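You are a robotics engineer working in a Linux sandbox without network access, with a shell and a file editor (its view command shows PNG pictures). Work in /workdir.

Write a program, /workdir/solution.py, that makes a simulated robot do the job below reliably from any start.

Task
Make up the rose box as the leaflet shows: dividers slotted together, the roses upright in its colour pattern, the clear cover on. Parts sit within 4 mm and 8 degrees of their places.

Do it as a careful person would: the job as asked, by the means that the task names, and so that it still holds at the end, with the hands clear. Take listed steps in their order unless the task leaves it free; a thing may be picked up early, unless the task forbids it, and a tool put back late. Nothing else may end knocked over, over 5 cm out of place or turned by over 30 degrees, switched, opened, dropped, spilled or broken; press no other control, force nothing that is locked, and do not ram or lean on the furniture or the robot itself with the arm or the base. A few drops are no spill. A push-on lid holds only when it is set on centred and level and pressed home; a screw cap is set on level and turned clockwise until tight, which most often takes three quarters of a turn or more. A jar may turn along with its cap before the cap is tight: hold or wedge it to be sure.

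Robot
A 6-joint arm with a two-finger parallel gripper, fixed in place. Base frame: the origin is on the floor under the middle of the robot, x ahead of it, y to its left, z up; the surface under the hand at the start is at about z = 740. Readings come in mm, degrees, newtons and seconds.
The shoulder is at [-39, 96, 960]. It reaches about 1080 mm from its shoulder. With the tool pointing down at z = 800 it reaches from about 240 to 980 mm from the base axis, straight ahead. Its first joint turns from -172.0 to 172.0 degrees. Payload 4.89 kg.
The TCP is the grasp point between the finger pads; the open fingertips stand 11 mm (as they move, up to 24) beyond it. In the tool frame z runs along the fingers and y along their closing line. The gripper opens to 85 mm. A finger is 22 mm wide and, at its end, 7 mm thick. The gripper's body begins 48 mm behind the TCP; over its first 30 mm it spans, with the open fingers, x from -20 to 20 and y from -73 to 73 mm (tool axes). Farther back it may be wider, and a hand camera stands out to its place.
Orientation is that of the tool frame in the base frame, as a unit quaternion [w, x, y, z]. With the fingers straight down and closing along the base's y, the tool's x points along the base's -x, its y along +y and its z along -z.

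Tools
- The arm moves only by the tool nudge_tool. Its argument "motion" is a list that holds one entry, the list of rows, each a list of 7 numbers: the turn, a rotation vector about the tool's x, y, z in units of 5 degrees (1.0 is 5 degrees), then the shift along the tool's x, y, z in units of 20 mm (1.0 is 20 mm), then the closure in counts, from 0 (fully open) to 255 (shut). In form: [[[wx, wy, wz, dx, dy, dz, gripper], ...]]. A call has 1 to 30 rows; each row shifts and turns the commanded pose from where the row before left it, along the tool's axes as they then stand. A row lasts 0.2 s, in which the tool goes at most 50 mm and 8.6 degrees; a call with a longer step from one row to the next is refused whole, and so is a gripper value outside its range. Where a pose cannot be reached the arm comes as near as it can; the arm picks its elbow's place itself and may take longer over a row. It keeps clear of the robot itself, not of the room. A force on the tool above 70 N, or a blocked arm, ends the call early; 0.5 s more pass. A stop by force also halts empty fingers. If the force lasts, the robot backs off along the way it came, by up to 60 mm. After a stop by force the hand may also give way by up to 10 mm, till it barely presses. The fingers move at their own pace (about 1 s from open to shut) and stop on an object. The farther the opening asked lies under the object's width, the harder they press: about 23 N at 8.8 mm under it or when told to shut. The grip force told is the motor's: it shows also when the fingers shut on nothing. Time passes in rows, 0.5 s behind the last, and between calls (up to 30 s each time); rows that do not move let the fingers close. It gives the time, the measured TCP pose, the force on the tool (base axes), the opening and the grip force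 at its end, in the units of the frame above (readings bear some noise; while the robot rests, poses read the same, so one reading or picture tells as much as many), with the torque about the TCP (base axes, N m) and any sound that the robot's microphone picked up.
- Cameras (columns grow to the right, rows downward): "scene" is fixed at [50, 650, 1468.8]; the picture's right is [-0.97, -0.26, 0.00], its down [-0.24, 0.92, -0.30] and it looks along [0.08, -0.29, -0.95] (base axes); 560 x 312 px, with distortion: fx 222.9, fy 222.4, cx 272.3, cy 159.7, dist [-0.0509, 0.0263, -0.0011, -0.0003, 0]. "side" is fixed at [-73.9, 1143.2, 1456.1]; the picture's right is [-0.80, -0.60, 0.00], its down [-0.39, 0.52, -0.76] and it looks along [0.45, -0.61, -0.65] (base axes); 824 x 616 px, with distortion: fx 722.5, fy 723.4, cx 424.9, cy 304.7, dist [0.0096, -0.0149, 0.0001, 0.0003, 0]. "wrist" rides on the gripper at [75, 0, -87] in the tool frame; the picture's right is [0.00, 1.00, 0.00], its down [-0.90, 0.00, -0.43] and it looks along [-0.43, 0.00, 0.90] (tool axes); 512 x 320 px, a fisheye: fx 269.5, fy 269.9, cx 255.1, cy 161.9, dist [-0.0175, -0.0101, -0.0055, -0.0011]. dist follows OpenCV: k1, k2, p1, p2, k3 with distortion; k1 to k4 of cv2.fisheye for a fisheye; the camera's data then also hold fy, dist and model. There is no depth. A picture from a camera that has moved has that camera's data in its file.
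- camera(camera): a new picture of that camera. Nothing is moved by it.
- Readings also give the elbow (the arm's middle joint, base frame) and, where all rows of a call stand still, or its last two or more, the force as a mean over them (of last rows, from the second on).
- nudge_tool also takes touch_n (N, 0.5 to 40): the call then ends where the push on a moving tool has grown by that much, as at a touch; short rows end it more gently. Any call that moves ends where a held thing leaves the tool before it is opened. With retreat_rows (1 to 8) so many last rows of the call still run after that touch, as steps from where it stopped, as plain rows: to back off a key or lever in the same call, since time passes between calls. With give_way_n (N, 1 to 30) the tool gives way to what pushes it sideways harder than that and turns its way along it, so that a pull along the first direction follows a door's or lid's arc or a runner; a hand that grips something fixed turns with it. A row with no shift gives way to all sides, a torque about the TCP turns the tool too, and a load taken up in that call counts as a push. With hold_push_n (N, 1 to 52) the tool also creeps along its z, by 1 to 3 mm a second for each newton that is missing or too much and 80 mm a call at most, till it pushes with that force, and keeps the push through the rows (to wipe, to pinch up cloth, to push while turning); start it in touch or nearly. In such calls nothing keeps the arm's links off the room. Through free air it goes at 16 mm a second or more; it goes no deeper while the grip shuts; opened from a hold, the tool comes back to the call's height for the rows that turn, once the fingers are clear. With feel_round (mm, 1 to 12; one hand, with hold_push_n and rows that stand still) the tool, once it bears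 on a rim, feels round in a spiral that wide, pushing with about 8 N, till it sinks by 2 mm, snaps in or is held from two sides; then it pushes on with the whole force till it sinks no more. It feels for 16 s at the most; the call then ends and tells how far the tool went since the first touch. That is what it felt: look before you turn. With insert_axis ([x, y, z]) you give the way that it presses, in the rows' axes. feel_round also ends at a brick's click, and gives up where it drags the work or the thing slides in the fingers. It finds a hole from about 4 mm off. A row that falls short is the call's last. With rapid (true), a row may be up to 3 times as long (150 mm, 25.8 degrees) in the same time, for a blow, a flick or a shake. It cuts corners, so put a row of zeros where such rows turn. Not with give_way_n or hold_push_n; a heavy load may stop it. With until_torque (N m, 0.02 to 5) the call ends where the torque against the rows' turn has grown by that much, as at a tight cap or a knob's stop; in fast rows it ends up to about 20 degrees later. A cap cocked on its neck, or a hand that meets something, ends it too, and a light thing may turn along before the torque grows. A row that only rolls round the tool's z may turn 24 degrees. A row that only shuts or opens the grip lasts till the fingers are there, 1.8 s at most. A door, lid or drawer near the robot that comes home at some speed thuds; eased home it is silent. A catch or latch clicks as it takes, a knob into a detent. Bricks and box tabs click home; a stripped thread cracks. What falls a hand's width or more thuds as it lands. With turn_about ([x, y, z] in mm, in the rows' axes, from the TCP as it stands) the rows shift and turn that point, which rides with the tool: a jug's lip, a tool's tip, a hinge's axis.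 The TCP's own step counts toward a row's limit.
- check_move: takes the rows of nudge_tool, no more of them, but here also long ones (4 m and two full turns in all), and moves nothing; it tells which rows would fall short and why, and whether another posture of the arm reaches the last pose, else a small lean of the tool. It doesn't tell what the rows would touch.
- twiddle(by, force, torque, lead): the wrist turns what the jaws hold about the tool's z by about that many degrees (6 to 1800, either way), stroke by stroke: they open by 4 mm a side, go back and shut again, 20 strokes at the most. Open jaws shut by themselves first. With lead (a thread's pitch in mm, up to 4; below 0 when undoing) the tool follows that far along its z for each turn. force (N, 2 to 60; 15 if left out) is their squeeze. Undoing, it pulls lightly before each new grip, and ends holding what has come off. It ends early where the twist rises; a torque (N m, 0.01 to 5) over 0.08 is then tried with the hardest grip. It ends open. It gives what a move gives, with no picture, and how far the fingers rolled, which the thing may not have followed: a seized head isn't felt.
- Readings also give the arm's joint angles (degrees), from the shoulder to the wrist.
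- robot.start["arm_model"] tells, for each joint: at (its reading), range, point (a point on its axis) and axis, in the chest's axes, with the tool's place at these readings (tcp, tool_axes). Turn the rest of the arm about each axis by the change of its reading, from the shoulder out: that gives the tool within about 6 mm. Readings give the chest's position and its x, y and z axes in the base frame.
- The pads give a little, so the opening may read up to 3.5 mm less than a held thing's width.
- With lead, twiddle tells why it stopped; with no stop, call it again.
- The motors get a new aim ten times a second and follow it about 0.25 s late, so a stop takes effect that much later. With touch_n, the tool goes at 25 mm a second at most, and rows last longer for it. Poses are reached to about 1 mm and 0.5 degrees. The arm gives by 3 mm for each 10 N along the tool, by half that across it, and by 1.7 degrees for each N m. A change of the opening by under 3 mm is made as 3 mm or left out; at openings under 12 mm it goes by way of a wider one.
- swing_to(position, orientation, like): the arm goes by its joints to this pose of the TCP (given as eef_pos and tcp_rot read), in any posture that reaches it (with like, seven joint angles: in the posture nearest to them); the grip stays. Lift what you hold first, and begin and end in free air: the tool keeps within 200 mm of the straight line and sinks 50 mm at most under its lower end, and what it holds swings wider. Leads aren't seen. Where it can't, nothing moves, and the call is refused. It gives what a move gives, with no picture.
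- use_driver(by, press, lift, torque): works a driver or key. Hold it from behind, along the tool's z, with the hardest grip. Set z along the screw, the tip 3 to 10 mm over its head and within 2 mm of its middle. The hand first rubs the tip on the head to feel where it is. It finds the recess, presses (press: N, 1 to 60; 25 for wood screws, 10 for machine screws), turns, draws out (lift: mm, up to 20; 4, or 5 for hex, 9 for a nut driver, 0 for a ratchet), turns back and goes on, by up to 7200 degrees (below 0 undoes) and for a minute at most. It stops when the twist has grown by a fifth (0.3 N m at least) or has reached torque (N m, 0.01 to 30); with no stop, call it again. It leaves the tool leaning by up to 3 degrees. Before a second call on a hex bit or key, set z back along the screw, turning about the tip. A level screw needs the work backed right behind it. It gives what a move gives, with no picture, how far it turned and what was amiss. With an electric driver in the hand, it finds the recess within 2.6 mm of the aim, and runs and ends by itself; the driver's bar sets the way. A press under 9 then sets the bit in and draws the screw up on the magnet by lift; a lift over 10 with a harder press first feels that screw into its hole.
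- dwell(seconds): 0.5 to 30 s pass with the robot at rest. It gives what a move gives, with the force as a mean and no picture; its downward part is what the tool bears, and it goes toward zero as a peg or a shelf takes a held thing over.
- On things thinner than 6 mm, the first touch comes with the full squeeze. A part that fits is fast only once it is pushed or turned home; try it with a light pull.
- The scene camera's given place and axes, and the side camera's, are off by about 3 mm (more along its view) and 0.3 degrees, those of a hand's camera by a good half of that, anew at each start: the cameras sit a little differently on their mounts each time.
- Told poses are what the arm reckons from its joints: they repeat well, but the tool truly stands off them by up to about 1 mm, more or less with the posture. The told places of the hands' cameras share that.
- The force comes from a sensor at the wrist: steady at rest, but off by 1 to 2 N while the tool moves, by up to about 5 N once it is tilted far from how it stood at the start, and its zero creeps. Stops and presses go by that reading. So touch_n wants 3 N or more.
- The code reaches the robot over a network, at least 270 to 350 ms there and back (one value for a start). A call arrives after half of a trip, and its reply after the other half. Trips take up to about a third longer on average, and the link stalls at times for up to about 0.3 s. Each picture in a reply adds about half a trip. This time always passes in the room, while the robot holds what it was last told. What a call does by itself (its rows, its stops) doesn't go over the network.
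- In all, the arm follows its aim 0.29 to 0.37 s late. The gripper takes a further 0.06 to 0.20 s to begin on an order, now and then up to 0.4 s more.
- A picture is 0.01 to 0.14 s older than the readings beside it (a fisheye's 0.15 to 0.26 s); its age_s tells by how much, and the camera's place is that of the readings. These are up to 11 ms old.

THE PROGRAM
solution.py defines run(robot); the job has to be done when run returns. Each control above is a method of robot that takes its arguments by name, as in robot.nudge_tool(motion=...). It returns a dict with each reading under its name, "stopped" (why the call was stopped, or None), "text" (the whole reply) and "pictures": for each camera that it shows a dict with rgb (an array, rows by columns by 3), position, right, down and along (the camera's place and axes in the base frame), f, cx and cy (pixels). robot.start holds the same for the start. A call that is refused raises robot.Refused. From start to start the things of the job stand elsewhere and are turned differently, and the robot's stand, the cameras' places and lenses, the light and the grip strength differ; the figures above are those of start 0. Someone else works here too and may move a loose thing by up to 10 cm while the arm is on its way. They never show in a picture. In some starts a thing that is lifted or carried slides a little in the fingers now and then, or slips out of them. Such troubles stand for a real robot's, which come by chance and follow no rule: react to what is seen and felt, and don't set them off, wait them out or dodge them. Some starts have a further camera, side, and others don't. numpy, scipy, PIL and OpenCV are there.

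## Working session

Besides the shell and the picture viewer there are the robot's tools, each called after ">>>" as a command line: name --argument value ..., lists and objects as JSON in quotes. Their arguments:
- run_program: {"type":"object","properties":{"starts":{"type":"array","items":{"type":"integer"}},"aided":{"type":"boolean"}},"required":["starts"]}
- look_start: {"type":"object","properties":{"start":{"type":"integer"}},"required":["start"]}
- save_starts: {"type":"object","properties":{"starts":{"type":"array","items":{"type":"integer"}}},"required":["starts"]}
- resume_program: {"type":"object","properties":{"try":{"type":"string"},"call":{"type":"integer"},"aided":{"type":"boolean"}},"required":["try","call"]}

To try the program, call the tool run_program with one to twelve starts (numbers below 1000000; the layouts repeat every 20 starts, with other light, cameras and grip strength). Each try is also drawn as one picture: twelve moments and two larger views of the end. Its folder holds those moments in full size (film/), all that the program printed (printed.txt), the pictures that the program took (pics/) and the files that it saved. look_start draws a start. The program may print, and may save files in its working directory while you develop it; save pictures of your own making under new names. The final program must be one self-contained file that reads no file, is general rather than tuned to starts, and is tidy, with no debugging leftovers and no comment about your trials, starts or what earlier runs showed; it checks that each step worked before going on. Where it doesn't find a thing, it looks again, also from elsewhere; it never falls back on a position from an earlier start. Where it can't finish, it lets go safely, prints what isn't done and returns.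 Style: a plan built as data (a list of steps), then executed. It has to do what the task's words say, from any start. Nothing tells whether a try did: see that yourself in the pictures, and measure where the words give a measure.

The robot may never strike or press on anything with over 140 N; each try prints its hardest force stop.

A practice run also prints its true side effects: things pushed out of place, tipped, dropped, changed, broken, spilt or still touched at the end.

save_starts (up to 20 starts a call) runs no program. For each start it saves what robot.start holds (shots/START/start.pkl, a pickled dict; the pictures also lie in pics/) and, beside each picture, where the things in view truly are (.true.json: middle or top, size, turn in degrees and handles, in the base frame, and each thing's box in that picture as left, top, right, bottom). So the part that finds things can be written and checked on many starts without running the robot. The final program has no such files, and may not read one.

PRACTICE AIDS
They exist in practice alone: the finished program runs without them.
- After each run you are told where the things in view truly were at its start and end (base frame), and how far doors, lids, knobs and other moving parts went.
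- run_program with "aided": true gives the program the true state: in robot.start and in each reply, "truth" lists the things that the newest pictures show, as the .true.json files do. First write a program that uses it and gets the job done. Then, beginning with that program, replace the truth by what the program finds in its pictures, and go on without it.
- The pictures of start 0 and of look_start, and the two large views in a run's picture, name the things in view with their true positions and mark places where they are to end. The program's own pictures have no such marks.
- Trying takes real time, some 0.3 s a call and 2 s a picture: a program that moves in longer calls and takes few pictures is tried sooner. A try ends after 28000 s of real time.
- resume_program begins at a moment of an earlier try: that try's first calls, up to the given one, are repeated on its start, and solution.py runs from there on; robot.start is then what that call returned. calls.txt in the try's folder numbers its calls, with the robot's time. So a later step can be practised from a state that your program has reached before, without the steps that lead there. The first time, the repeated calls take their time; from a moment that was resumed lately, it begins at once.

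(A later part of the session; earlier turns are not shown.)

>>> run_program --starts '[0,6,9,10,15,16]'

```text
start 0: the program ran to its end; ended at 39 s after 23 calls; force stops 0; side effects: none; picture: runs/005_start0/film.png
truly, at the start (base frame, mm): long divider middle [518.0, 710.0, 766.0], turned -90.0 degrees; long divider middle [544.0, 710.0, 766.0], turned -90.0 degrees; short divider middle [440.0, 710.0, 766.0], turned -90.0 degrees; short divider middle [466.0, 710.0, 766.0], turned -90.0 degrees; short divider middle [492.0, 710.0, 766.0], turned -90.0 degrees; red paper rose middle [260.0, 529.0, 777.0], turned -12.0 degrees; pink paper rose middle [386.0, 741.0, 777.0], turned -90.0 degrees; pink paper rose middle [314.0, 876.0, 760.0], turned 29.0 degrees; red paper rose middle [386.0, 617.0, 777.0], turned -90.0 degrees; pink paper rose middle [324.0, 679.0, 777.0], turned -90.0 degrees; white paper rose middle [262.0, 741.0, 777.0], turned -90.0 degrees; white paper rose middle [386.0, 803.0, 777.0], turned -90.0 degrees; pink paper rose middle [261.0, 645.0, 777.0], turned 107.0 degrees; red paper rose middle [386.0, 679.0, 777.0], turned -90.0 degrees; pink paper rose middle [263.0, 414.0, 777.0], turned -28.0 degrees; pink paper rose middle [262.0, 803.0, 777.0], turned -90.0 degrees
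truly, at the end (base frame, mm): long divider middle [518.0, 710.0, 766.0], turned -90.0 degrees; long divider middle [544.0, 710.0, 766.0], turned -90.0 degrees; short divider middle [440.0, 710.0, 766.0], turned -90.0 degrees; short divider middle [466.0, 710.0, 766.0], turned -90.0 degrees; short divider middle [492.0, 710.0, 766.0], turned -90.0 degrees; red paper rose middle [260.0, 529.0, 777.0], turned -12.0 degrees; pink paper rose middle [386.0, 741.0, 777.0], turned -90.0 degrees; pink paper rose middle [314.0, 876.0, 760.0], turned 29.0 degrees; red paper rose middle [386.0, 617.0, 777.0], turned -90.0 degrees; pink paper rose middle [324.0, 679.0, 777.0], turned -90.0 degrees; white paper rose middle [262.0, 741.0, 777.0], turned -90.0 degrees; white paper rose middle [386.0, 803.0, 777.0], turned -90.0 degrees; pink paper rose middle [261.0, 645.0, 777.0], turned 107.0 degrees; red paper rose middle [386.0, 679.0, 777.0], turned -90.0 degrees; pink paper rose middle [263.0, 414.0, 777.0], turned -28.0 degrees; pink paper rose middle [262.0, 803.0, 777.0], turned -90.0 degrees
   #1 t 2.4 [422.9, 427.2, 960.0] F [-0.5, -0.2, -0.3] M [-0.02, -0.05, 0.02] w 85.2 0.1   
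   #2 picture wrist
   #3 t 8.1 [424.0, 423.4, 899.9] F [-0.2, 0.0, 0.1] M [0.01, -0.03, 0.0] w 85.2 0.1   
   #4 picture wrist
   #5 t 11.9 [423.8, 423.3, 899.9] F [-0.2, -0.2, -0.1] M [0.02, -0.03, 0.01] w 85.2 0.0   
   #6 picture wrist
   #7 t 15.9 [424.0, 423.5, 900.0] F [-0.3, -0.1, -0.5] M [0.02, -0.04, 0.03] w 85.2 0.1   
   #8 picture wrist
   #9 t 19.8 [423.8, 422.9, 848.9] F [-0.8, -0.1, 0.1] M [0.01, -0.12, 0.01] w 85.2 0.1   
   #10 picture wrist
box Place(x=np.float64(424.94047641655845), y=np.float64(425.659814492508), yaw=np.float64(90.15301982524416)) mount [ 0.05  1.24  1.49  0.2  -0.17 -0.03]
   #11 t 22.3 [423.5, 423.3, 960.3] F [0.0, 0.5, -0.8] M [-0.09, 0.01, -0.02] w 85.2 0.1   
   #12 t 25.7 [365.8, 110.9, 959.5] F [-0.1, 0.7, -0.4] M [-0.1, 0.0, -0.01] w 85.2 0.0   
   #13 picture wrist
   #14 t 28.2 [365.0, 290.7, 959.4] F [0.1, -0.1, -0.2] M [0.01, 0.02, 0.01] w 85.2 0.0   
   #15 picture wrist
   #16 t 30.8 [364.3, 471.2, 959.2] F [-0.1, -0.8, -0.3] M [0.09, -0.04, 0.01] w 85.2 0.0   
   #17 picture wrist
   #18 t 33.5 [363.4, 650.6, 959.6] F [-0.4, -0.4, 0.0] M [0.05, -0.04, -0.01] w 85.2 0.0   
   #19 picture wrist
   #20 t 36.1 [363.5, 830.2, 959.6] F [-0.1, -0.1, -0.8] M [-0.01, 0.01, 0.0] w 85.2 0.1   
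   #21 picture wrist
   #22 t 38.6 [491.4, 686.0, 919.9] F [-0.8, 0.3, -0.5] M [-0.05, -0.11, 0.01] w 85.2 0.1   
   #23 picture wrist
[(array([747. , 686.3,  68.8]), 319, 205), (array([217.6, 587.7,  79.2]), 124, 74), (array([169.4, 614.2, 104.5]), 35, 11), (array([518.1, 621.9,  90. ]), 54, 4), (array([543.6, 621.9,  90. ]), 54, 5), (array([439.6, 709.4,  90. ]), 171, 5), (array([465.6, 708.9,  90. ]), 170, 5), (array([489.6, 709.4,  90. ]), 171, 9), (array([165.4, 656. , 171.9]), 40, 12), (array([518.1, 680.9,  90. ]), 50, 4), (array([543.6, 681.4,  90. ]), 51, 5), (array([517.6, 739.4,  90. ]), 51, 5), (array([543.6, 738.9,  90. ]), 52, 5), (array([239.8, 751. ,  71.6]), 49, 32), (array([516.6, 799.4,  90. ]), 55, 7), (array([542.6, 799.9,  90. ]), 54, 7)]

start 6: the program ran to its end; ended at 39 s after 23 calls; force stops 0; side effects: none; picture: runs/005_start6/film.png
truly, at the start (base frame, mm): long divider middle [818.0, -190.0, 766.0], turned -90.0 degrees; long divider middle [844.0, -190.0, 766.0], turned -90.0 degrees; short divider middle [740.0, -190.0, 766.0], turned -90.0 degrees; short divider middle [766.0, -190.0, 766.0], turned -90.0 degrees; short divider middle [792.0, -190.0, 766.0], turned -90.0 degrees; red paper rose middle [587.0, -385.0, 777.0], turned 84.0 degrees; pink paper rose middle [686.0, -159.0, 777.0], turned -90.0 degrees; pink paper rose middle [624.0, -97.0, 777.0], turned -90.0 degrees; red paper rose middle [567.0, -554.0, 777.0], turned 157.0 degrees; pink paper rose middle [624.0, -221.0, 777.0], turned -90.0 degrees; white paper rose middle [558.0, -179.0, 777.0], turned -60.0 degrees; white paper rose middle [686.0, -97.0, 777.0], turned -90.0 degrees; pink paper rose middle [553.0, -262.0, 777.0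], turned 147.0 degrees; red paper rose middle [686.0, -221.0, 777.0], turned -90.0 degrees; pink paper rose middle [624.0, -159.0, 777.0], turned -90.0 degrees; pink paper rose middle [549.0, -71.0, 777.0], turned -23.0 degrees
truly, at the end (base frame, mm): long divider middle [818.0, -190.0, 766.0], turned -90.0 degrees; long divider middle [844.0, -190.0, 766.0], turned -90.0 degrees; short divider middle [740.0, -190.0, 766.0], turned -90.0 degrees; short divider middle [766.0, -190.0, 766.0], turned -90.0 degrees; short divider middle [792.0, -190.0, 766.0], turned -90.0 degrees; red paper rose middle [587.0, -385.0, 777.0], turned 84.0 degrees; pink paper rose middle [686.0, -159.0, 777.0], turned -90.0 degrees; pink paper rose middle [624.0, -97.0, 777.0], turned -90.0 degrees; red paper rose middle [567.0, -554.0, 777.0], turned 157.0 degrees; pink paper rose middle [624.0, -221.0, 777.0], turned -90.0 degrees; white paper rose middle [558.0, -179.0, 777.0], turned -60.0 degrees; white paper rose middle [686.0, -97.0, 777.0], turned -90.0 degrees; pink paper rose middle [553.0, -262.0, 777.0], turned 147.0 degrees; red paper rose middle [686.0, -221.0, 777.0], turned -90.0 degrees; pink paper rose middle [624.0, -159.0, 777.0], turned -90.0 degrees; pink paper rose middle [549.0, -71.0, 777.0], turned -23.0 degrees
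   #1 t 4.4 [728.1, -480.4, 959.5] F [-0.1, -0.3, -0.3] M [0.03, -0.01, 0.01] w 85.2 0.0   
   #2 picture wrist
   #3 t 8.0 [723.5, -475.5, 899.8] F [0.0, -0.3, 0.1] M [0.04, 0.0, 0.02] w 85.2 0.2   
   #4 picture wrist
   #5 t 12.0 [723.5, -475.4, 899.9] F [-0.5, 0.0, 0.3] M [-0.01, -0.05, 0.01] w 85.2 0.2   
   #6 picture wrist
   #7 t 16.0 [723.6, -475.3, 899.8] F [-0.4, -0.2, 0.1] M [0.04, -0.07, 0.01] w 85.2 0.1   
   #8 picture wrist
   #9 t 20.0 [723.9, -475.5, 849.4] F [0.1, -0.1, 0.3] M [0.0, 0.02, 0.03] w 85.2 0.1   
   #10 picture wrist
box Place(x=np.float64(724.4579443490712), y=np.float64(-475.4225442874354), yaw=np.float64(89.76505995128196)) mount [ 1.14 -0.12  0.29  0.2   0.15  0.03]
   #11 t 22.6 [723.9, -475.3, 959.8] F [-0.3, 0.0, 0.0] M [0.0, -0.04, -0.01] w 85.2 0.1   
   #12 t 26.0 [582.6, -710.8, 960.1] F [-0.5, 0.1, -0.5] M [-0.03, -0.05, 0.01] w 85.2 0.0   
   #13 picture wrist
   #14 t 28.4 [664.0, -640.2, 959.8] F [-0.3, -0.1, -0.1] M [0.01, -0.06, 0.01] w 85.2 0.0   
   #15 picture wrist
   #16 t 31.0 [664.5, -460.2, 959.5] F [-0.4, 0.1, 0.2] M [-0.02, -0.08, 0.0] w 85.2 0.1   
   #17 picture wrist
   #18 t 33.5 [664.8, -280.1, 959.4] F [-0.4, 0.0, -0.2] M [0.0, -0.06, 0.01] w 85.2 0.1   
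   #19 picture wrist
   #20 t 36.1 [665.7, -99.7, 959.4] F [0.0, 0.1, 0.3] M [0.0, 0.0, 0.0] w 85.2 0.0   
   #21 picture wrist
   #22 t 38.5 [792.9, -165.8, 918.9] F [-0.6, 0.4, -0.1] M [-0.07, -0.08, 0.01] w 85.2 0.1   
   #23 picture wrist
[(array([ 948.3, -452.9,   90. ]), 76, 25), (array([ 475.1, -229.9,   82.7]), 291, 159), (array([1018.8, -283.4,   -0. ]), 162, 41), (array([ 817.7, -218.9,   89.5]), 168, 7), (array([ 843.2, -216.9,   89.6]), 170, 6), (array([ 739.8, -189.9,   90. ]), 170, 4), (array([ 764.3, -189.4,   90. ]), 171, 7), (array([ 791.3, -188.9,   90. ]), 170, 13), (array([ 818.8, -103. ,   88.9]), 54, 7), (array([ 843.7, -104. ,   87.8]), 54, 6), (array([ 668.9, -106.5,  160.3]), 24, 17)]

start 9: the program ran to its end; ended at 38 s after 23 calls; force stops 0; side effects: none; picture: runs/005_start9/film.png
truly, at the start (base frame, mm): long divider middle [618.0, 710.0, 766.0], turned -90.0 degrees; long divider middle [644.0, 710.0, 766.0], turned -90.0 degrees; short divider middle [540.0, 710.0, 766.0], turned -90.0 degrees; short divider middle [566.0, 710.0, 766.0], turned -90.0 degrees; short divider middle [592.0, 710.0, 766.0], turned -90.0 degrees; red paper rose middle [357.0, 469.0, 777.0], turned -146.0 degrees; pink paper rose middle [486.0, 741.0, 777.0], turned -90.0 degrees; pink paper rose middle [424.0, 803.0, 777.0], turned -90.0 degrees; red paper rose middle [486.0, 617.0, 777.0], turned -90.0 degrees; pink paper rose middle [376.0, 665.0, 777.0], turned 176.0 degrees; white paper rose middle [362.0, 741.0, 777.0], turned -90.0 degrees; white paper rose middle [486.0, 803.0, 777.0], turned -90.0 degrees; pink paper rose middle [559.0, 880.0, 760.0], turned 177.0 degrees; red paper rose middle [486.0, 679.0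, 777.0], turned -90.0 degrees; pink paper rose middle [424.0, 741.0, 777.0], turned -90.0 degrees; pink paper rose middle [362.0, 803.0, 777.0], turned -90.0 degrees
truly, at the end (base frame, mm): long divider middle [618.0, 710.0, 766.0], turned -90.0 degrees; long divider middle [644.0, 710.0, 766.0], turned -90.0 degrees; short divider middle [540.0, 710.0, 766.0], turned -90.0 degrees; short divider middle [566.0, 710.0, 766.0], turned -90.0 degrees; short divider middle [592.0, 710.0, 766.0], turned -90.0 degrees; red paper rose middle [357.0, 469.0, 777.0], turned -146.0 degrees; pink paper rose middle [486.0, 741.0, 777.0], turned -90.0 degrees; pink paper rose middle [424.0, 803.0, 777.0], turned -90.0 degrees; red paper rose middle [486.0, 617.0, 777.0], turned -90.0 degrees; pink paper rose middle [376.0, 665.0, 777.0], turned 176.0 degrees; white paper rose middle [362.0, 741.0, 777.0], turned -90.0 degrees; white paper rose middle [486.0, 803.0, 777.0], turned -90.0 degrees; pink paper rose middle [559.0, 880.0, 760.0], turned 177.0 degrees; red paper rose middle [486.0, 679.0, 777.0], turned -90.0 degrees; pink paper rose middle [424.0, 741.0, 777.0], turned -90.0 degrees; pink paper rose middle [362.0, 803.0, 777.0], turned -90.0 degrees
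   #1 t 2.4 [527.8, 427.2, 960.0] F [-0.7, -0.1, 0.9] M [0.03, -0.08, 0.02] w 85.2 0.1   
   #2 picture wrist
   #3 t 7.9 [524.5, 422.3, 901.0] F [0.2, -0.1, 0.8] M [0.05, 0.05, 0.01] w 85.2 0.1   
   #4 picture wrist
   #5 t 11.8 [524.4, 422.3, 901.2] F [-0.4, 0.7, 1.0] M [-0.08, -0.02, 0.03] w 85.2 0.0   
   #6 picture wrist
   #7 t 15.6 [524.5, 422.2, 901.1] F [-0.1, -0.1, 0.6] M [0.03, 0.0, 0.0] w 85.2 0.1   
   #8 picture wrist
   #9 t 19.4 [524.8, 422.2, 850.6] F [-0.1, 0.4, 1.1] M [-0.03, 0.01, 0.02] w 85.2 0.0   
   #10 picture wrist
box Place(x=np.float64(524.9633124518699), y=np.float64(425.2375709129743), yaw=np.float64(90.02265356381999)) mount [ 0.33  1.94  2.45  0.1  -0.18 -0.02]
   #11 t 21.9 [524.3, 422.0, 960.7] F [-0.2, 0.6, 0.4] M [-0.08, 0.0, 0.03] w 85.2 0.0   
   #12 t 25.2 [465.4, 109.8, 959.7] F [-0.3, 0.1, 0.7] M [-0.02, 0.0, 0.02] w 85.2 0.1   
   #13 picture wrist
   #14 t 27.8 [465.1, 290.6, 960.5] F [0.3, -0.7, 0.7] M [0.12, 0.07, 0.0] w 85.2 0.0   
   #15 picture wrist
   #16 t 30.4 [464.4, 470.8, 959.8] F [-0.8, -0.5, 0.5] M [0.1, -0.09, 0.02] w 85.2 0.0   
   #17 picture wrist
   #18 t 32.8 [464.7, 650.2, 960.4] F [0.0, 0.3, 1.0] M [-0.02, 0.01, 0.02] w 85.2 0.0   
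   #19 picture wrist
   #20 t 35.0 [447.8, 794.1, 960.7] F [-0.4, -0.2, 0.9] M [0.07, -0.03, 0.03] w 85.2 0.1   
   #21 picture wrist
   #22 t 37.4 [591.7, 685.2, 920.5] F [-0.9, 0.7, 1.0] M [-0.08, -0.12, 0.02] w 85.2 0.1   
   #23 picture wrist
[(array([303.4, 658.5,  87.4]), 290, 124), (array([858.7, 524.1, 158.2]), 30, 16), (array([857.4, 633.2,  17.7]), 346, 204), (array([616.9, 622.7,  90. ]), 54, 6), (array([643.2, 622.2,  87.9]), 53, 7), (array([539.9, 708.7,  90. ]), 170, 6), (array([565.9, 708.2,  90. ]), 169, 6), (array([590.3, 707.7,  90.4]), 168, 8), (array([617.9, 681.2,  90. ]), 51, 4), (array([643.3, 680.7,  92.4]), 52, 7), (array([643.4, 737.2,  90. ]), 55, 5), (array([617.8, 738.7,  88.3]), 52, 6), (array([616.9, 798.7,  90. ]), 54, 6), (array([641.7, 797.8,  88.5]), 54, 10)]

start 10: the program crashed; ended at 8 s after 6 calls; force stops 0; side effects: none; picture: runs/005_start10/film.png
truly, at the start (base frame, mm): long divider middle [642.0, 303.0, 766.0], turned -45.0 degrees; long divider middle [660.0, 321.0, 766.0], turned -45.0 degrees; short divider middle [587.0, 247.0, 766.0], turned -45.0 degrees; short divider middle [605.0, 266.0, 766.0], turned -45.0 degrees; short divider middle [624.0, 284.0, 766.0], turned -45.0 degrees; red paper rose middle [477.0, 368.0, 760.0], turned -132.0 degrees; pink paper rose middle [527.0, 231.0, 777.0], turned -45.0 degrees; pink paper rose middle [499.0, 49.0, 777.0], turned 28.0 degrees; red paper rose middle [614.0, 144.0, 777.0], turned -45.0 degrees; pink paper rose middle [527.0, 144.0, 777.0], turned -45.0 degrees; white paper rose middle [439.0, 144.0, 777.0], turned -45.0 degrees; white paper rose middle [483.0, 275.0, 777.0], turned -45.0 degrees; pink paper rose middle [730.0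, -165.0, 777.0], turned -105.0 degrees; red paper rose middle [680.0, -112.0, 777.0], turned 141.0 degrees; pink paper rose middle [571.0, 95.0, 777.0], turned -167.0 degrees; pink paper rose middle [395.0, 187.0, 777.0], turned -45.0 degrees
truly, at the end (base frame, mm): long divider middle [642.0, 303.0, 766.0], turned -45.0 degrees; long divider middle [660.0, 321.0, 766.0], turned -45.0 degrees; short divider middle [587.0, 247.0, 766.0], turned -45.0 degrees; short divider middle [605.0, 266.0, 766.0], turned -45.0 degrees; short divider middle [624.0, 284.0, 766.0], turned -45.0 degrees; red paper rose middle [477.0, 368.0, 760.0], turned -132.0 degrees; pink paper rose middle [527.0, 231.0, 777.0], turned -45.0 degrees; pink paper rose middle [499.0, 49.0, 777.0], turned 28.0 degrees; red paper rose middle [614.0, 144.0, 777.0], turned -45.0 degrees; pink paper rose middle [527.0, 144.0, 777.0], turned -45.0 degrees; white paper rose middle [439.0, 144.0, 777.0], turned -45.0 degrees; white paper rose middle [483.0, 275.0, 777.0], turned -45.0 degrees; pink paper rose middle [730.0, -165.0, 777.0], turned -105.0 degrees; red paper rose middle [680.0, -112.0, 777.0], turned 141.0 degrees; pink paper rose middle [571.0, 95.0, 777.0], turned -167.0 degrees; pink paper rose middle [395.0, 187.0, 777.0], turned -45.0 degrees
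   #1 t 2.7 [780.5, 33.4, 960.6] F [-0.9, 0.5, -0.8] M [-0.07, -0.13, -0.01] w 85.3 0.2   
   #2 picture wrist
   #3 t 4.9 [762.0, 41.7, 960.0] F [0.0, 0.1, -0.2] M [0.0, 0.01, 0.0] w 85.3 0.1   
   #4 picture wrist
   #5 t 7.1 [785.3, 73.7, 960.1] F [0.1, -0.1, -0.6] M [0.02, -0.02, -0.01] w 85.3 0.0   
   #6 picture wrist
Traceback (most recent call last):
  File "solution.py", line 650, in run
    def run(robot): _run(_Log(robot))
                    ~~~~^^^^^^^^^^^^^
  File "solution.py", line 622, in run
    job=Job(robot); arm=job.arm; job.find_box(); box=job.box
                                 ~~~~~~~~~~~~^^
  File "solution.py", line 615, in find_box
    away = arm.easier(box, box.yaw + 90)
                           ^^^^^^^
AttributeError: 'NoneType' object has no attribute 'yaw'

start 15: the program ran to its end; ended at 38 s after 23 calls; force stops 0; side effects: none; picture: runs/005_start15/film.png
truly, at the start (base frame, mm): long divider middle [240.0, 768.0, 766.0], turned 0.0 degrees; long divider middle [240.0, 794.0, 766.0], turned 0.0 degrees; short divider middle [240.0, 690.0, 766.0], turned 0.0 degrees; short divider middle [240.0, 716.0, 766.0], turned 0.0 degrees; short divider middle [240.0, 742.0, 766.0], turned 0.0 degrees; red paper rose middle [271.0, 512.0, 777.0], turned 0.0 degrees; pink paper rose middle [209.0, 636.0, 777.0], turned 0.0 degrees; pink paper rose middle [147.0, 574.0, 777.0], turned 0.0 degrees; red paper rose middle [333.0, 636.0, 777.0], turned 0.0 degrees; pink paper rose middle [429.0, 494.0, 777.0], turned -31.0 degrees; white paper rose middle [209.0, 512.0, 777.0], turned 0.0 degrees; white paper rose middle [147.0, 636.0, 777.0], turned 0.0 degrees; pink paper rose middle [345.0, 501.0, 777.0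], turned 59.0 degrees; red paper rose middle [271.0, 636.0, 777.0], turned 0.0 degrees; pink paper rose middle [209.0, 574.0, 777.0], turned 0.0 degrees; pink paper rose middle [136.0, 493.0, 777.0], turned -169.0 degrees
truly, at the end (base frame, mm): long divider middle [240.0, 768.0, 766.0], turned 0.0 degrees; long divider middle [240.0, 794.0, 766.0], turned 0.0 degrees; short divider middle [240.0, 690.0, 766.0], turned 0.0 degrees; short divider middle [240.0, 716.0, 766.0], turned 0.0 degrees; short divider middle [240.0, 742.0, 766.0], turned 0.0 degrees; red paper rose middle [271.0, 512.0, 777.0], turned 0.0 degrees; pink paper rose middle [209.0, 636.0, 777.0], turned 0.0 degrees; pink paper rose middle [147.0, 574.0, 777.0], turned 0.0 degrees; red paper rose middle [333.0, 636.0, 777.0], turned 0.0 degrees; pink paper rose middle [429.0, 494.0, 777.0], turned -31.0 degrees; white paper rose middle [209.0, 512.0, 777.0], turned 0.0 degrees; white paper rose middle [147.0, 636.0, 777.0], turned 0.0 degrees; pink paper rose middle [345.0, 501.0, 777.0], turned 59.0 degrees; red paper rose middle [271.0, 636.0, 777.0], turned 0.0 degrees; pink paper rose middle [209.0, 574.0, 777.0], turned 0.0 degrees; pink paper rose middle [136.0, 493.0, 777.0], turned -169.0 degrees
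   #1 t 4.1 [531.8, 670.1, 960.3] F [-0.1, -0.3, 0.0] M [0.05, -0.02, 0.0] w 85.1 0.0   
   #2 picture wrist
   #3 t 7.5 [526.3, 673.8, 900.8] F [0.0, -0.2, 0.2] M [0.03, 0.0, 0.0] w 85.1 0.0   
   #4 picture wrist
   #5 t 11.3 [526.5, 673.6, 900.9] F [-0.4, 0.1, 0.2] M [-0.01, -0.05, 0.0] w 85.1 0.0   
   #6 picture wrist
   #7 t 15.2 [526.6, 673.6, 900.6] F [-0.2, 0.1, 0.4] M [0.0, -0.03, 0.0] w 85.1 0.1   
   #8 picture wrist
   #9 t 18.9 [526.4, 673.5, 850.3] F [-0.6, -0.3, 0.5] M [0.04, -0.08, 0.01] w 85.1 0.1   
   #10 picture wrist
box Place(x=np.float64(525.3931986041881), y=np.float64(674.2233639993611), yaw=np.float64(179.93052168332088)) mount [ 0.53 -1.12  0.91  0.15 -0.15 -0.01]
   #11 t 21.3 [526.5, 673.6, 960.6] F [0.1, -0.1, 0.2] M [0.02, 0.01, -0.01] w 85.1 0.1   
   #12 t 24.6 [761.4, 531.2, 960.6] F [-0.7, -0.3, 0.2] M [0.03, -0.11, 0.0] w 85.1 0.0   
   #13 picture wrist
   #14 t 26.6 [690.2, 614.5, 960.2] F [-0.2, 0.2, -0.2] M [-0.01, -0.02, -0.01] w 85.1 0.1   
   #15 picture wrist
   #16 t 29.8 [511.1, 614.1, 959.8] F [-0.4, 0.3, -0.5] M [-0.03, -0.05, -0.01] w 85.1 0.0   
   #17 picture wrist
   #18 t 32.2 [330.7, 614.2, 959.1] F [0.0, -0.4, 0.0] M [0.08, 0.01, -0.01] w 85.1 0.0   
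   #19 picture wrist
   #20 t 34.6 [150.5, 614.5, 960.8] F [-0.1, -0.2, -0.1] M [0.04, 0.0, -0.01] w 85.1 0.0   
   #21 picture wrist
   #22 t 37.8 [215.9, 742.4, 920.1] F [-0.4, -0.6, 0.1] M [0.07, -0.06, -0.01] w 85.1 0.1   
   #23 picture wrist
[(array([284.9, 422.6, 173. ]), 279, 157), (array([156.7, 619.9,  63.4]), 25, 16), (array([239.4, 689.3, 180. ]), 170, 5), (array([238.4, 715.4,   0.4]), 170, 6), (array([238.4, 738.8, 180. ]), 170, 8), (array([151.9, 767.6,   2. ]), 53, 7), (array([268.4, 767.3,  -0. ]), 168, 5), (array([152.4, 793. ,   1.2]), 52, 5), (array([267.9, 792.3, 180. ]), 171, 5), (array([471.5, 884.4,  18.4]), 150, 21), (array([336.9, 955.2, 103.6]), 112, 65)]

start 16: the program ran to its end; ended at 37 s after 23 calls; force stops 0; side effects: none; picture: runs/005_start16/film.png
truly, at the start (base frame, mm): long divider middle [340.0, 568.0, 766.0], turned 0.0 degrees; long divider middle [340.0, 594.0, 766.0], turned 0.0 degrees; short divider middle [340.0, 490.0, 766.0], turned 0.0 degrees; short divider middle [340.0, 516.0, 766.0], turned 0.0 degrees; short divider middle [340.0, 542.0, 766.0], turned 0.0 degrees; red paper rose middle [371.0, 312.0, 777.0], turned 0.0 degrees; pink paper rose middle [309.0, 436.0, 777.0], turned 0.0 degrees; pink paper rose middle [247.0, 374.0, 777.0], turned 0.0 degrees; red paper rose middle [433.0, 436.0, 777.0], turned 0.0 degrees; pink paper rose middle [541.0, 296.0, 777.0], turned 115.0 degrees; white paper rose middle [309.0, 312.0, 777.0], turned 0.0 degrees; white paper rose middle [247.0, 436.0, 777.0], turned 0.0 degrees; pink paper rose middle [774.0, 289.0, 777.0], turned 104.0 degrees; red paper rose middle [371.0, 436.0, 777.0], turned 0.0 degrees; pink paper rose middle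 [309.0, 374.0, 777.0], turned 0.0 degrees; pink paper rose middle [247.0, 312.0, 777.0], turned 0.0 degrees
truly, at the end (base frame, mm): long divider middle [340.0, 568.0, 766.0], turned 0.0 degrees; long divider middle [340.0, 594.0, 766.0], turned 0.0 degrees; short divider middle [340.0, 490.0, 766.0], turned 0.0 degrees; short divider middle [340.0, 516.0, 766.0], turned 0.0 degrees; short divider middle [340.0, 542.0, 766.0], turned 0.0 degrees; red paper rose middle [371.0, 312.0, 777.0], turned 0.0 degrees; pink paper rose middle [309.0, 436.0, 777.0], turned 0.0 degrees; pink paper rose middle [247.0, 374.0, 777.0], turned 0.0 degrees; red paper rose middle [433.0, 436.0, 777.0], turned 0.0 degrees; pink paper rose middle [541.0, 296.0, 777.0], turned 115.0 degrees; white paper rose middle [309.0, 312.0, 777.0], turned 0.0 degrees; white paper rose middle [247.0, 436.0, 777.0], turned 0.0 degrees; pink paper rose middle [774.0, 289.0, 777.0], turned 104.0 degrees; red paper rose middle [371.0, 436.0, 777.0], turned 0.0 degrees; pink paper rose middle [309.0, 374.0, 777.0], turned 0.0 degrees; pink paper rose middle [247.0, 312.0, 777.0], turned 0.0 degrees
   #1 t 2.5 [628.4, 475.6, 960.3] F [-0.2, -0.4, 0.0] M [0.04, -0.04, 0.0] w 85.1 0.0   
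   #2 picture wrist
   #3 t 5.7 [627.4, 472.6, 900.4] F [0.1, -0.2, 0.3] M [0.01, 0.03, 0.01] w 85.1 0.1   
   #4 picture wrist
   #5 t 9.7 [627.3, 472.8, 900.5] F [0.4, -0.1, -0.3] M [-0.01, 0.05, 0.0] w 85.1 0.1   
   #6 picture wrist
   #7 t 13.7 [627.3, 472.9, 900.8] F [0.1, 0.0, -0.2] M [-0.02, 0.02, 0.0] w 85.1 0.1   
   #8 picture wrist
   #9 t 17.6 [627.6, 472.4, 849.5] F [-0.2, 0.0, 0.5] M [-0.01, -0.04, 0.0] w 85.1 0.0   
   #10 picture wrist
box Place(x=np.float64(625.2337325847751), y=np.float64(474.7059672687956), yaw=np.float64(179.96418576491482)) mount [ 1.38 -0.38 -1.82  0.03 -0.34 -0.02]
   #11 t 20.2 [627.3, 472.0, 959.9] F [-0.3, -0.3, -0.6] M [0.03, -0.06, 0.0] w 85.1 0.0   
   #12 t 23.7 [864.3, 366.2, 960.0] F [0.3, 0.6, -0.1] M [-0.09, 0.05, 0.0] w 85.1 0.1   
   #13 picture wrist
   #14 t 25.9 [789.9, 415.3, 960.5] F [0.1, 0.1, 0.4] M [-0.01, 0.02, 0.0] w 85.1 0.2   
   #15 picture wrist
   #16 t 28.4 [610.3, 414.7, 959.5] F [0.5, 0.1, 0.2] M [-0.01, 0.08, 0.0] w 85.1 0.1   
   #17 picture wrist
   #18 t 31.0 [429.9, 414.8, 960.2] F [0.3, -0.1, 0.1] M [0.02, 0.04, 0.0] w 85.1 0.0   
   #19 picture wrist
   #20 t 33.6 [249.7, 415.7, 959.7] F [0.1, -0.1, 0.2] M [0.0, 0.03, 0.01] w 85.1 0.0   
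   #21 picture wrist
   #22 t 35.9 [315.0, 542.1, 919.2] F [-0.2, -0.3, 0.5] M [0.02, -0.03, 0.0] w 85.1 0.0   
   #23 picture wrist
[(array([381.3, 226.3, 172.3]), 293, 160), (array([206.2, 294.4, 174.1]), 74, 40), (array([245.3, 425. , 140.2]), 40, 31), (array([339.6, 490.3, 180. ]), 171, 5), (array([339.6, 515.8, 180. ]), 173, 6), (array([339.1, 540.3, 180. ]), 172, 9), (array([340.6, 567.3, 180. ]), 231, 7), (array([252.6, 592.8,   1.8]), 53, 8), (array([369.1, 593.8,   0. ]), 174, 6), (array([597.4, 691.7,   7.6]), 81, 14), (array([426.1, 762.3,  87.4]), 145, 39)]
```

```bash
cd /workdir; for d in $(ls -d runs/* | tail -6); do echo $d; grep -v "^   #" $d/printed.txt | cut -c1-420; done
```

```text
runs/005_start0
box Place(x=np.float64(424.94047641655845), y=np.float64(425.659814492508), yaw=np.float64(90.15301982524416)) mount [ 0.05  1.24  1.49  0.2  -0.17 -0.03]
[(array([747. , 686.3,  68.8]), 319, 205), (array([217.6, 587.7,  79.2]), 124, 74), (array([169.4, 614.2, 104.5]), 35, 11), (array([518.1, 621.9,  90. ]), 54, 4), (array([543.6, 621.9,  90. ]), 54, 5), (array([439.6, 709.4,  90. ]), 171, 5), (array([465.6, 708.9,  90. ]), 170, 5), (array([489.6, 709.4,  90. ]), 171, 9), (array([165.4, 656. , 171.9]), 40, 12), (array([518.1, 680.9,  90. ]), 50, 4), (array([543.6, 681.
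runs/005_start10
Traceback (most recent call last):
  File "solution.py", line 650, in run
    def run(robot): _run(_Log(robot))
                    ~~~~^^^^^^^^^^^^^
  File "solution.py", line 622, in run
    job=Job(robot); arm=job.arm; job.find_box(); box=job.box
                                 ~~~~~~~~~~~~^^
  File "solution.py", line 615, in find_box
    away = arm.easier(box, box.yaw + 90)
                           ^^^^^^^
AttributeError: 'NoneType' object has no attribute 'yaw'
runs/005_start15
box Place(x=np.float64(525.3931986041881), y=np.float64(674.2233639993611), yaw=np.float64(179.93052168332088)) mount [ 0.53 -1.12  0.91  0.15 -0.15 -0.01]
[(array([284.9, 422.6, 173. ]), 279, 157), (array([156.7, 619.9,  63.4]), 25, 16), (array([239.4, 689.3, 180. ]), 170, 5), (array([238.4, 715.4,   0.4]), 170, 6), (array([238.4, 738.8, 180. ]), 170, 8), (array([151.9, 767.6,   2. ]), 53, 7), (array([268.4, 767.3,  -0. ]), 168, 5), (array([152.4, 793. ,   1.2]), 52, 5), (array([267.9, 792.3, 180. ]), 171, 5), (array([471.5, 884.4,  18.4]), 150, 21), (array([336.9, 955
runs/005_start16
box Place(x=np.float64(625.2337325847751), y=np.float64(474.7059672687956), yaw=np.float64(179.96418576491482)) mount [ 1.38 -0.38 -1.82  0.03 -0.34 -0.02]
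[(array([381.3, 226.3, 172.3]), 293, 160), (array([206.2, 294.4, 174.1]), 74, 40), (array([245.3, 425. , 140.2]), 40, 31), (array([339.6, 490.3, 180. ]), 171, 5), (array([339.6, 515.8, 180. ]), 173, 6), (array([339.1, 540.3, 180. ]), 172, 9), (array([340.6, 567.3, 180. ]), 231, 7), (array([252.6, 592.8,   1.8]), 53, 8), (array([369.1, 593.8,   0. ]), 174, 6), (array([597.4, 691.7,   7.6]), 81, 14), (array([426.1, 762
runs/005_start6
box Place(x=np.float64(724.4579443490712), y=np.float64(-475.4225442874354), yaw=np.float64(89.76505995128196)) mount [ 1.14 -0.12  0.29  0.2   0.15  0.03]
[(array([ 948.3, -452.9,   90. ]), 76, 25), (array([ 475.1, -229.9,   82.7]), 291, 159), (array([1018.8, -283.4,   -0. ]), 162, 41), (array([ 817.7, -218.9,   89.5]), 168, 7), (array([ 843.2, -216.9,   89.6]), 170, 6), (array([ 739.8, -189.9,   90. ]), 170, 4), (array([ 764.3, -189.4,   90. ]), 171, 7), (array([ 791.3, -188.9,   90. ]), 170, 13), (array([ 818.8, -103. ,   88.9]), 54, 7), (array([ 843.7, -104. ,   87.
runs/005_start9
box Place(x=np.float64(524.9633124518699), y=np.float64(425.2375709129743), yaw=np.float64(90.02265356381999)) mount [ 0.33  1.94  2.45  0.1  -0.18 -0.02]
[(array([303.4, 658.5,  87.4]), 290, 124), (array([858.7, 524.1, 158.2]), 30, 16), (array([857.4, 633.2,  17.7]), 346, 204), (array([616.9, 622.7,  90. ]), 54, 6), (array([643.2, 622.2,  87.9]), 53, 7), (array([539.9, 708.7,  90. ]), 170, 6), (array([565.9, 708.2,  90. ]), 169, 6), (array([590.3, 707.7,  90.4]), 168, 8), (array([617.9, 681.2,  90. ]), 51, 4), (array([643.3, 680.7,  92.4]), 52, 7), (array([643.4, 737.
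```

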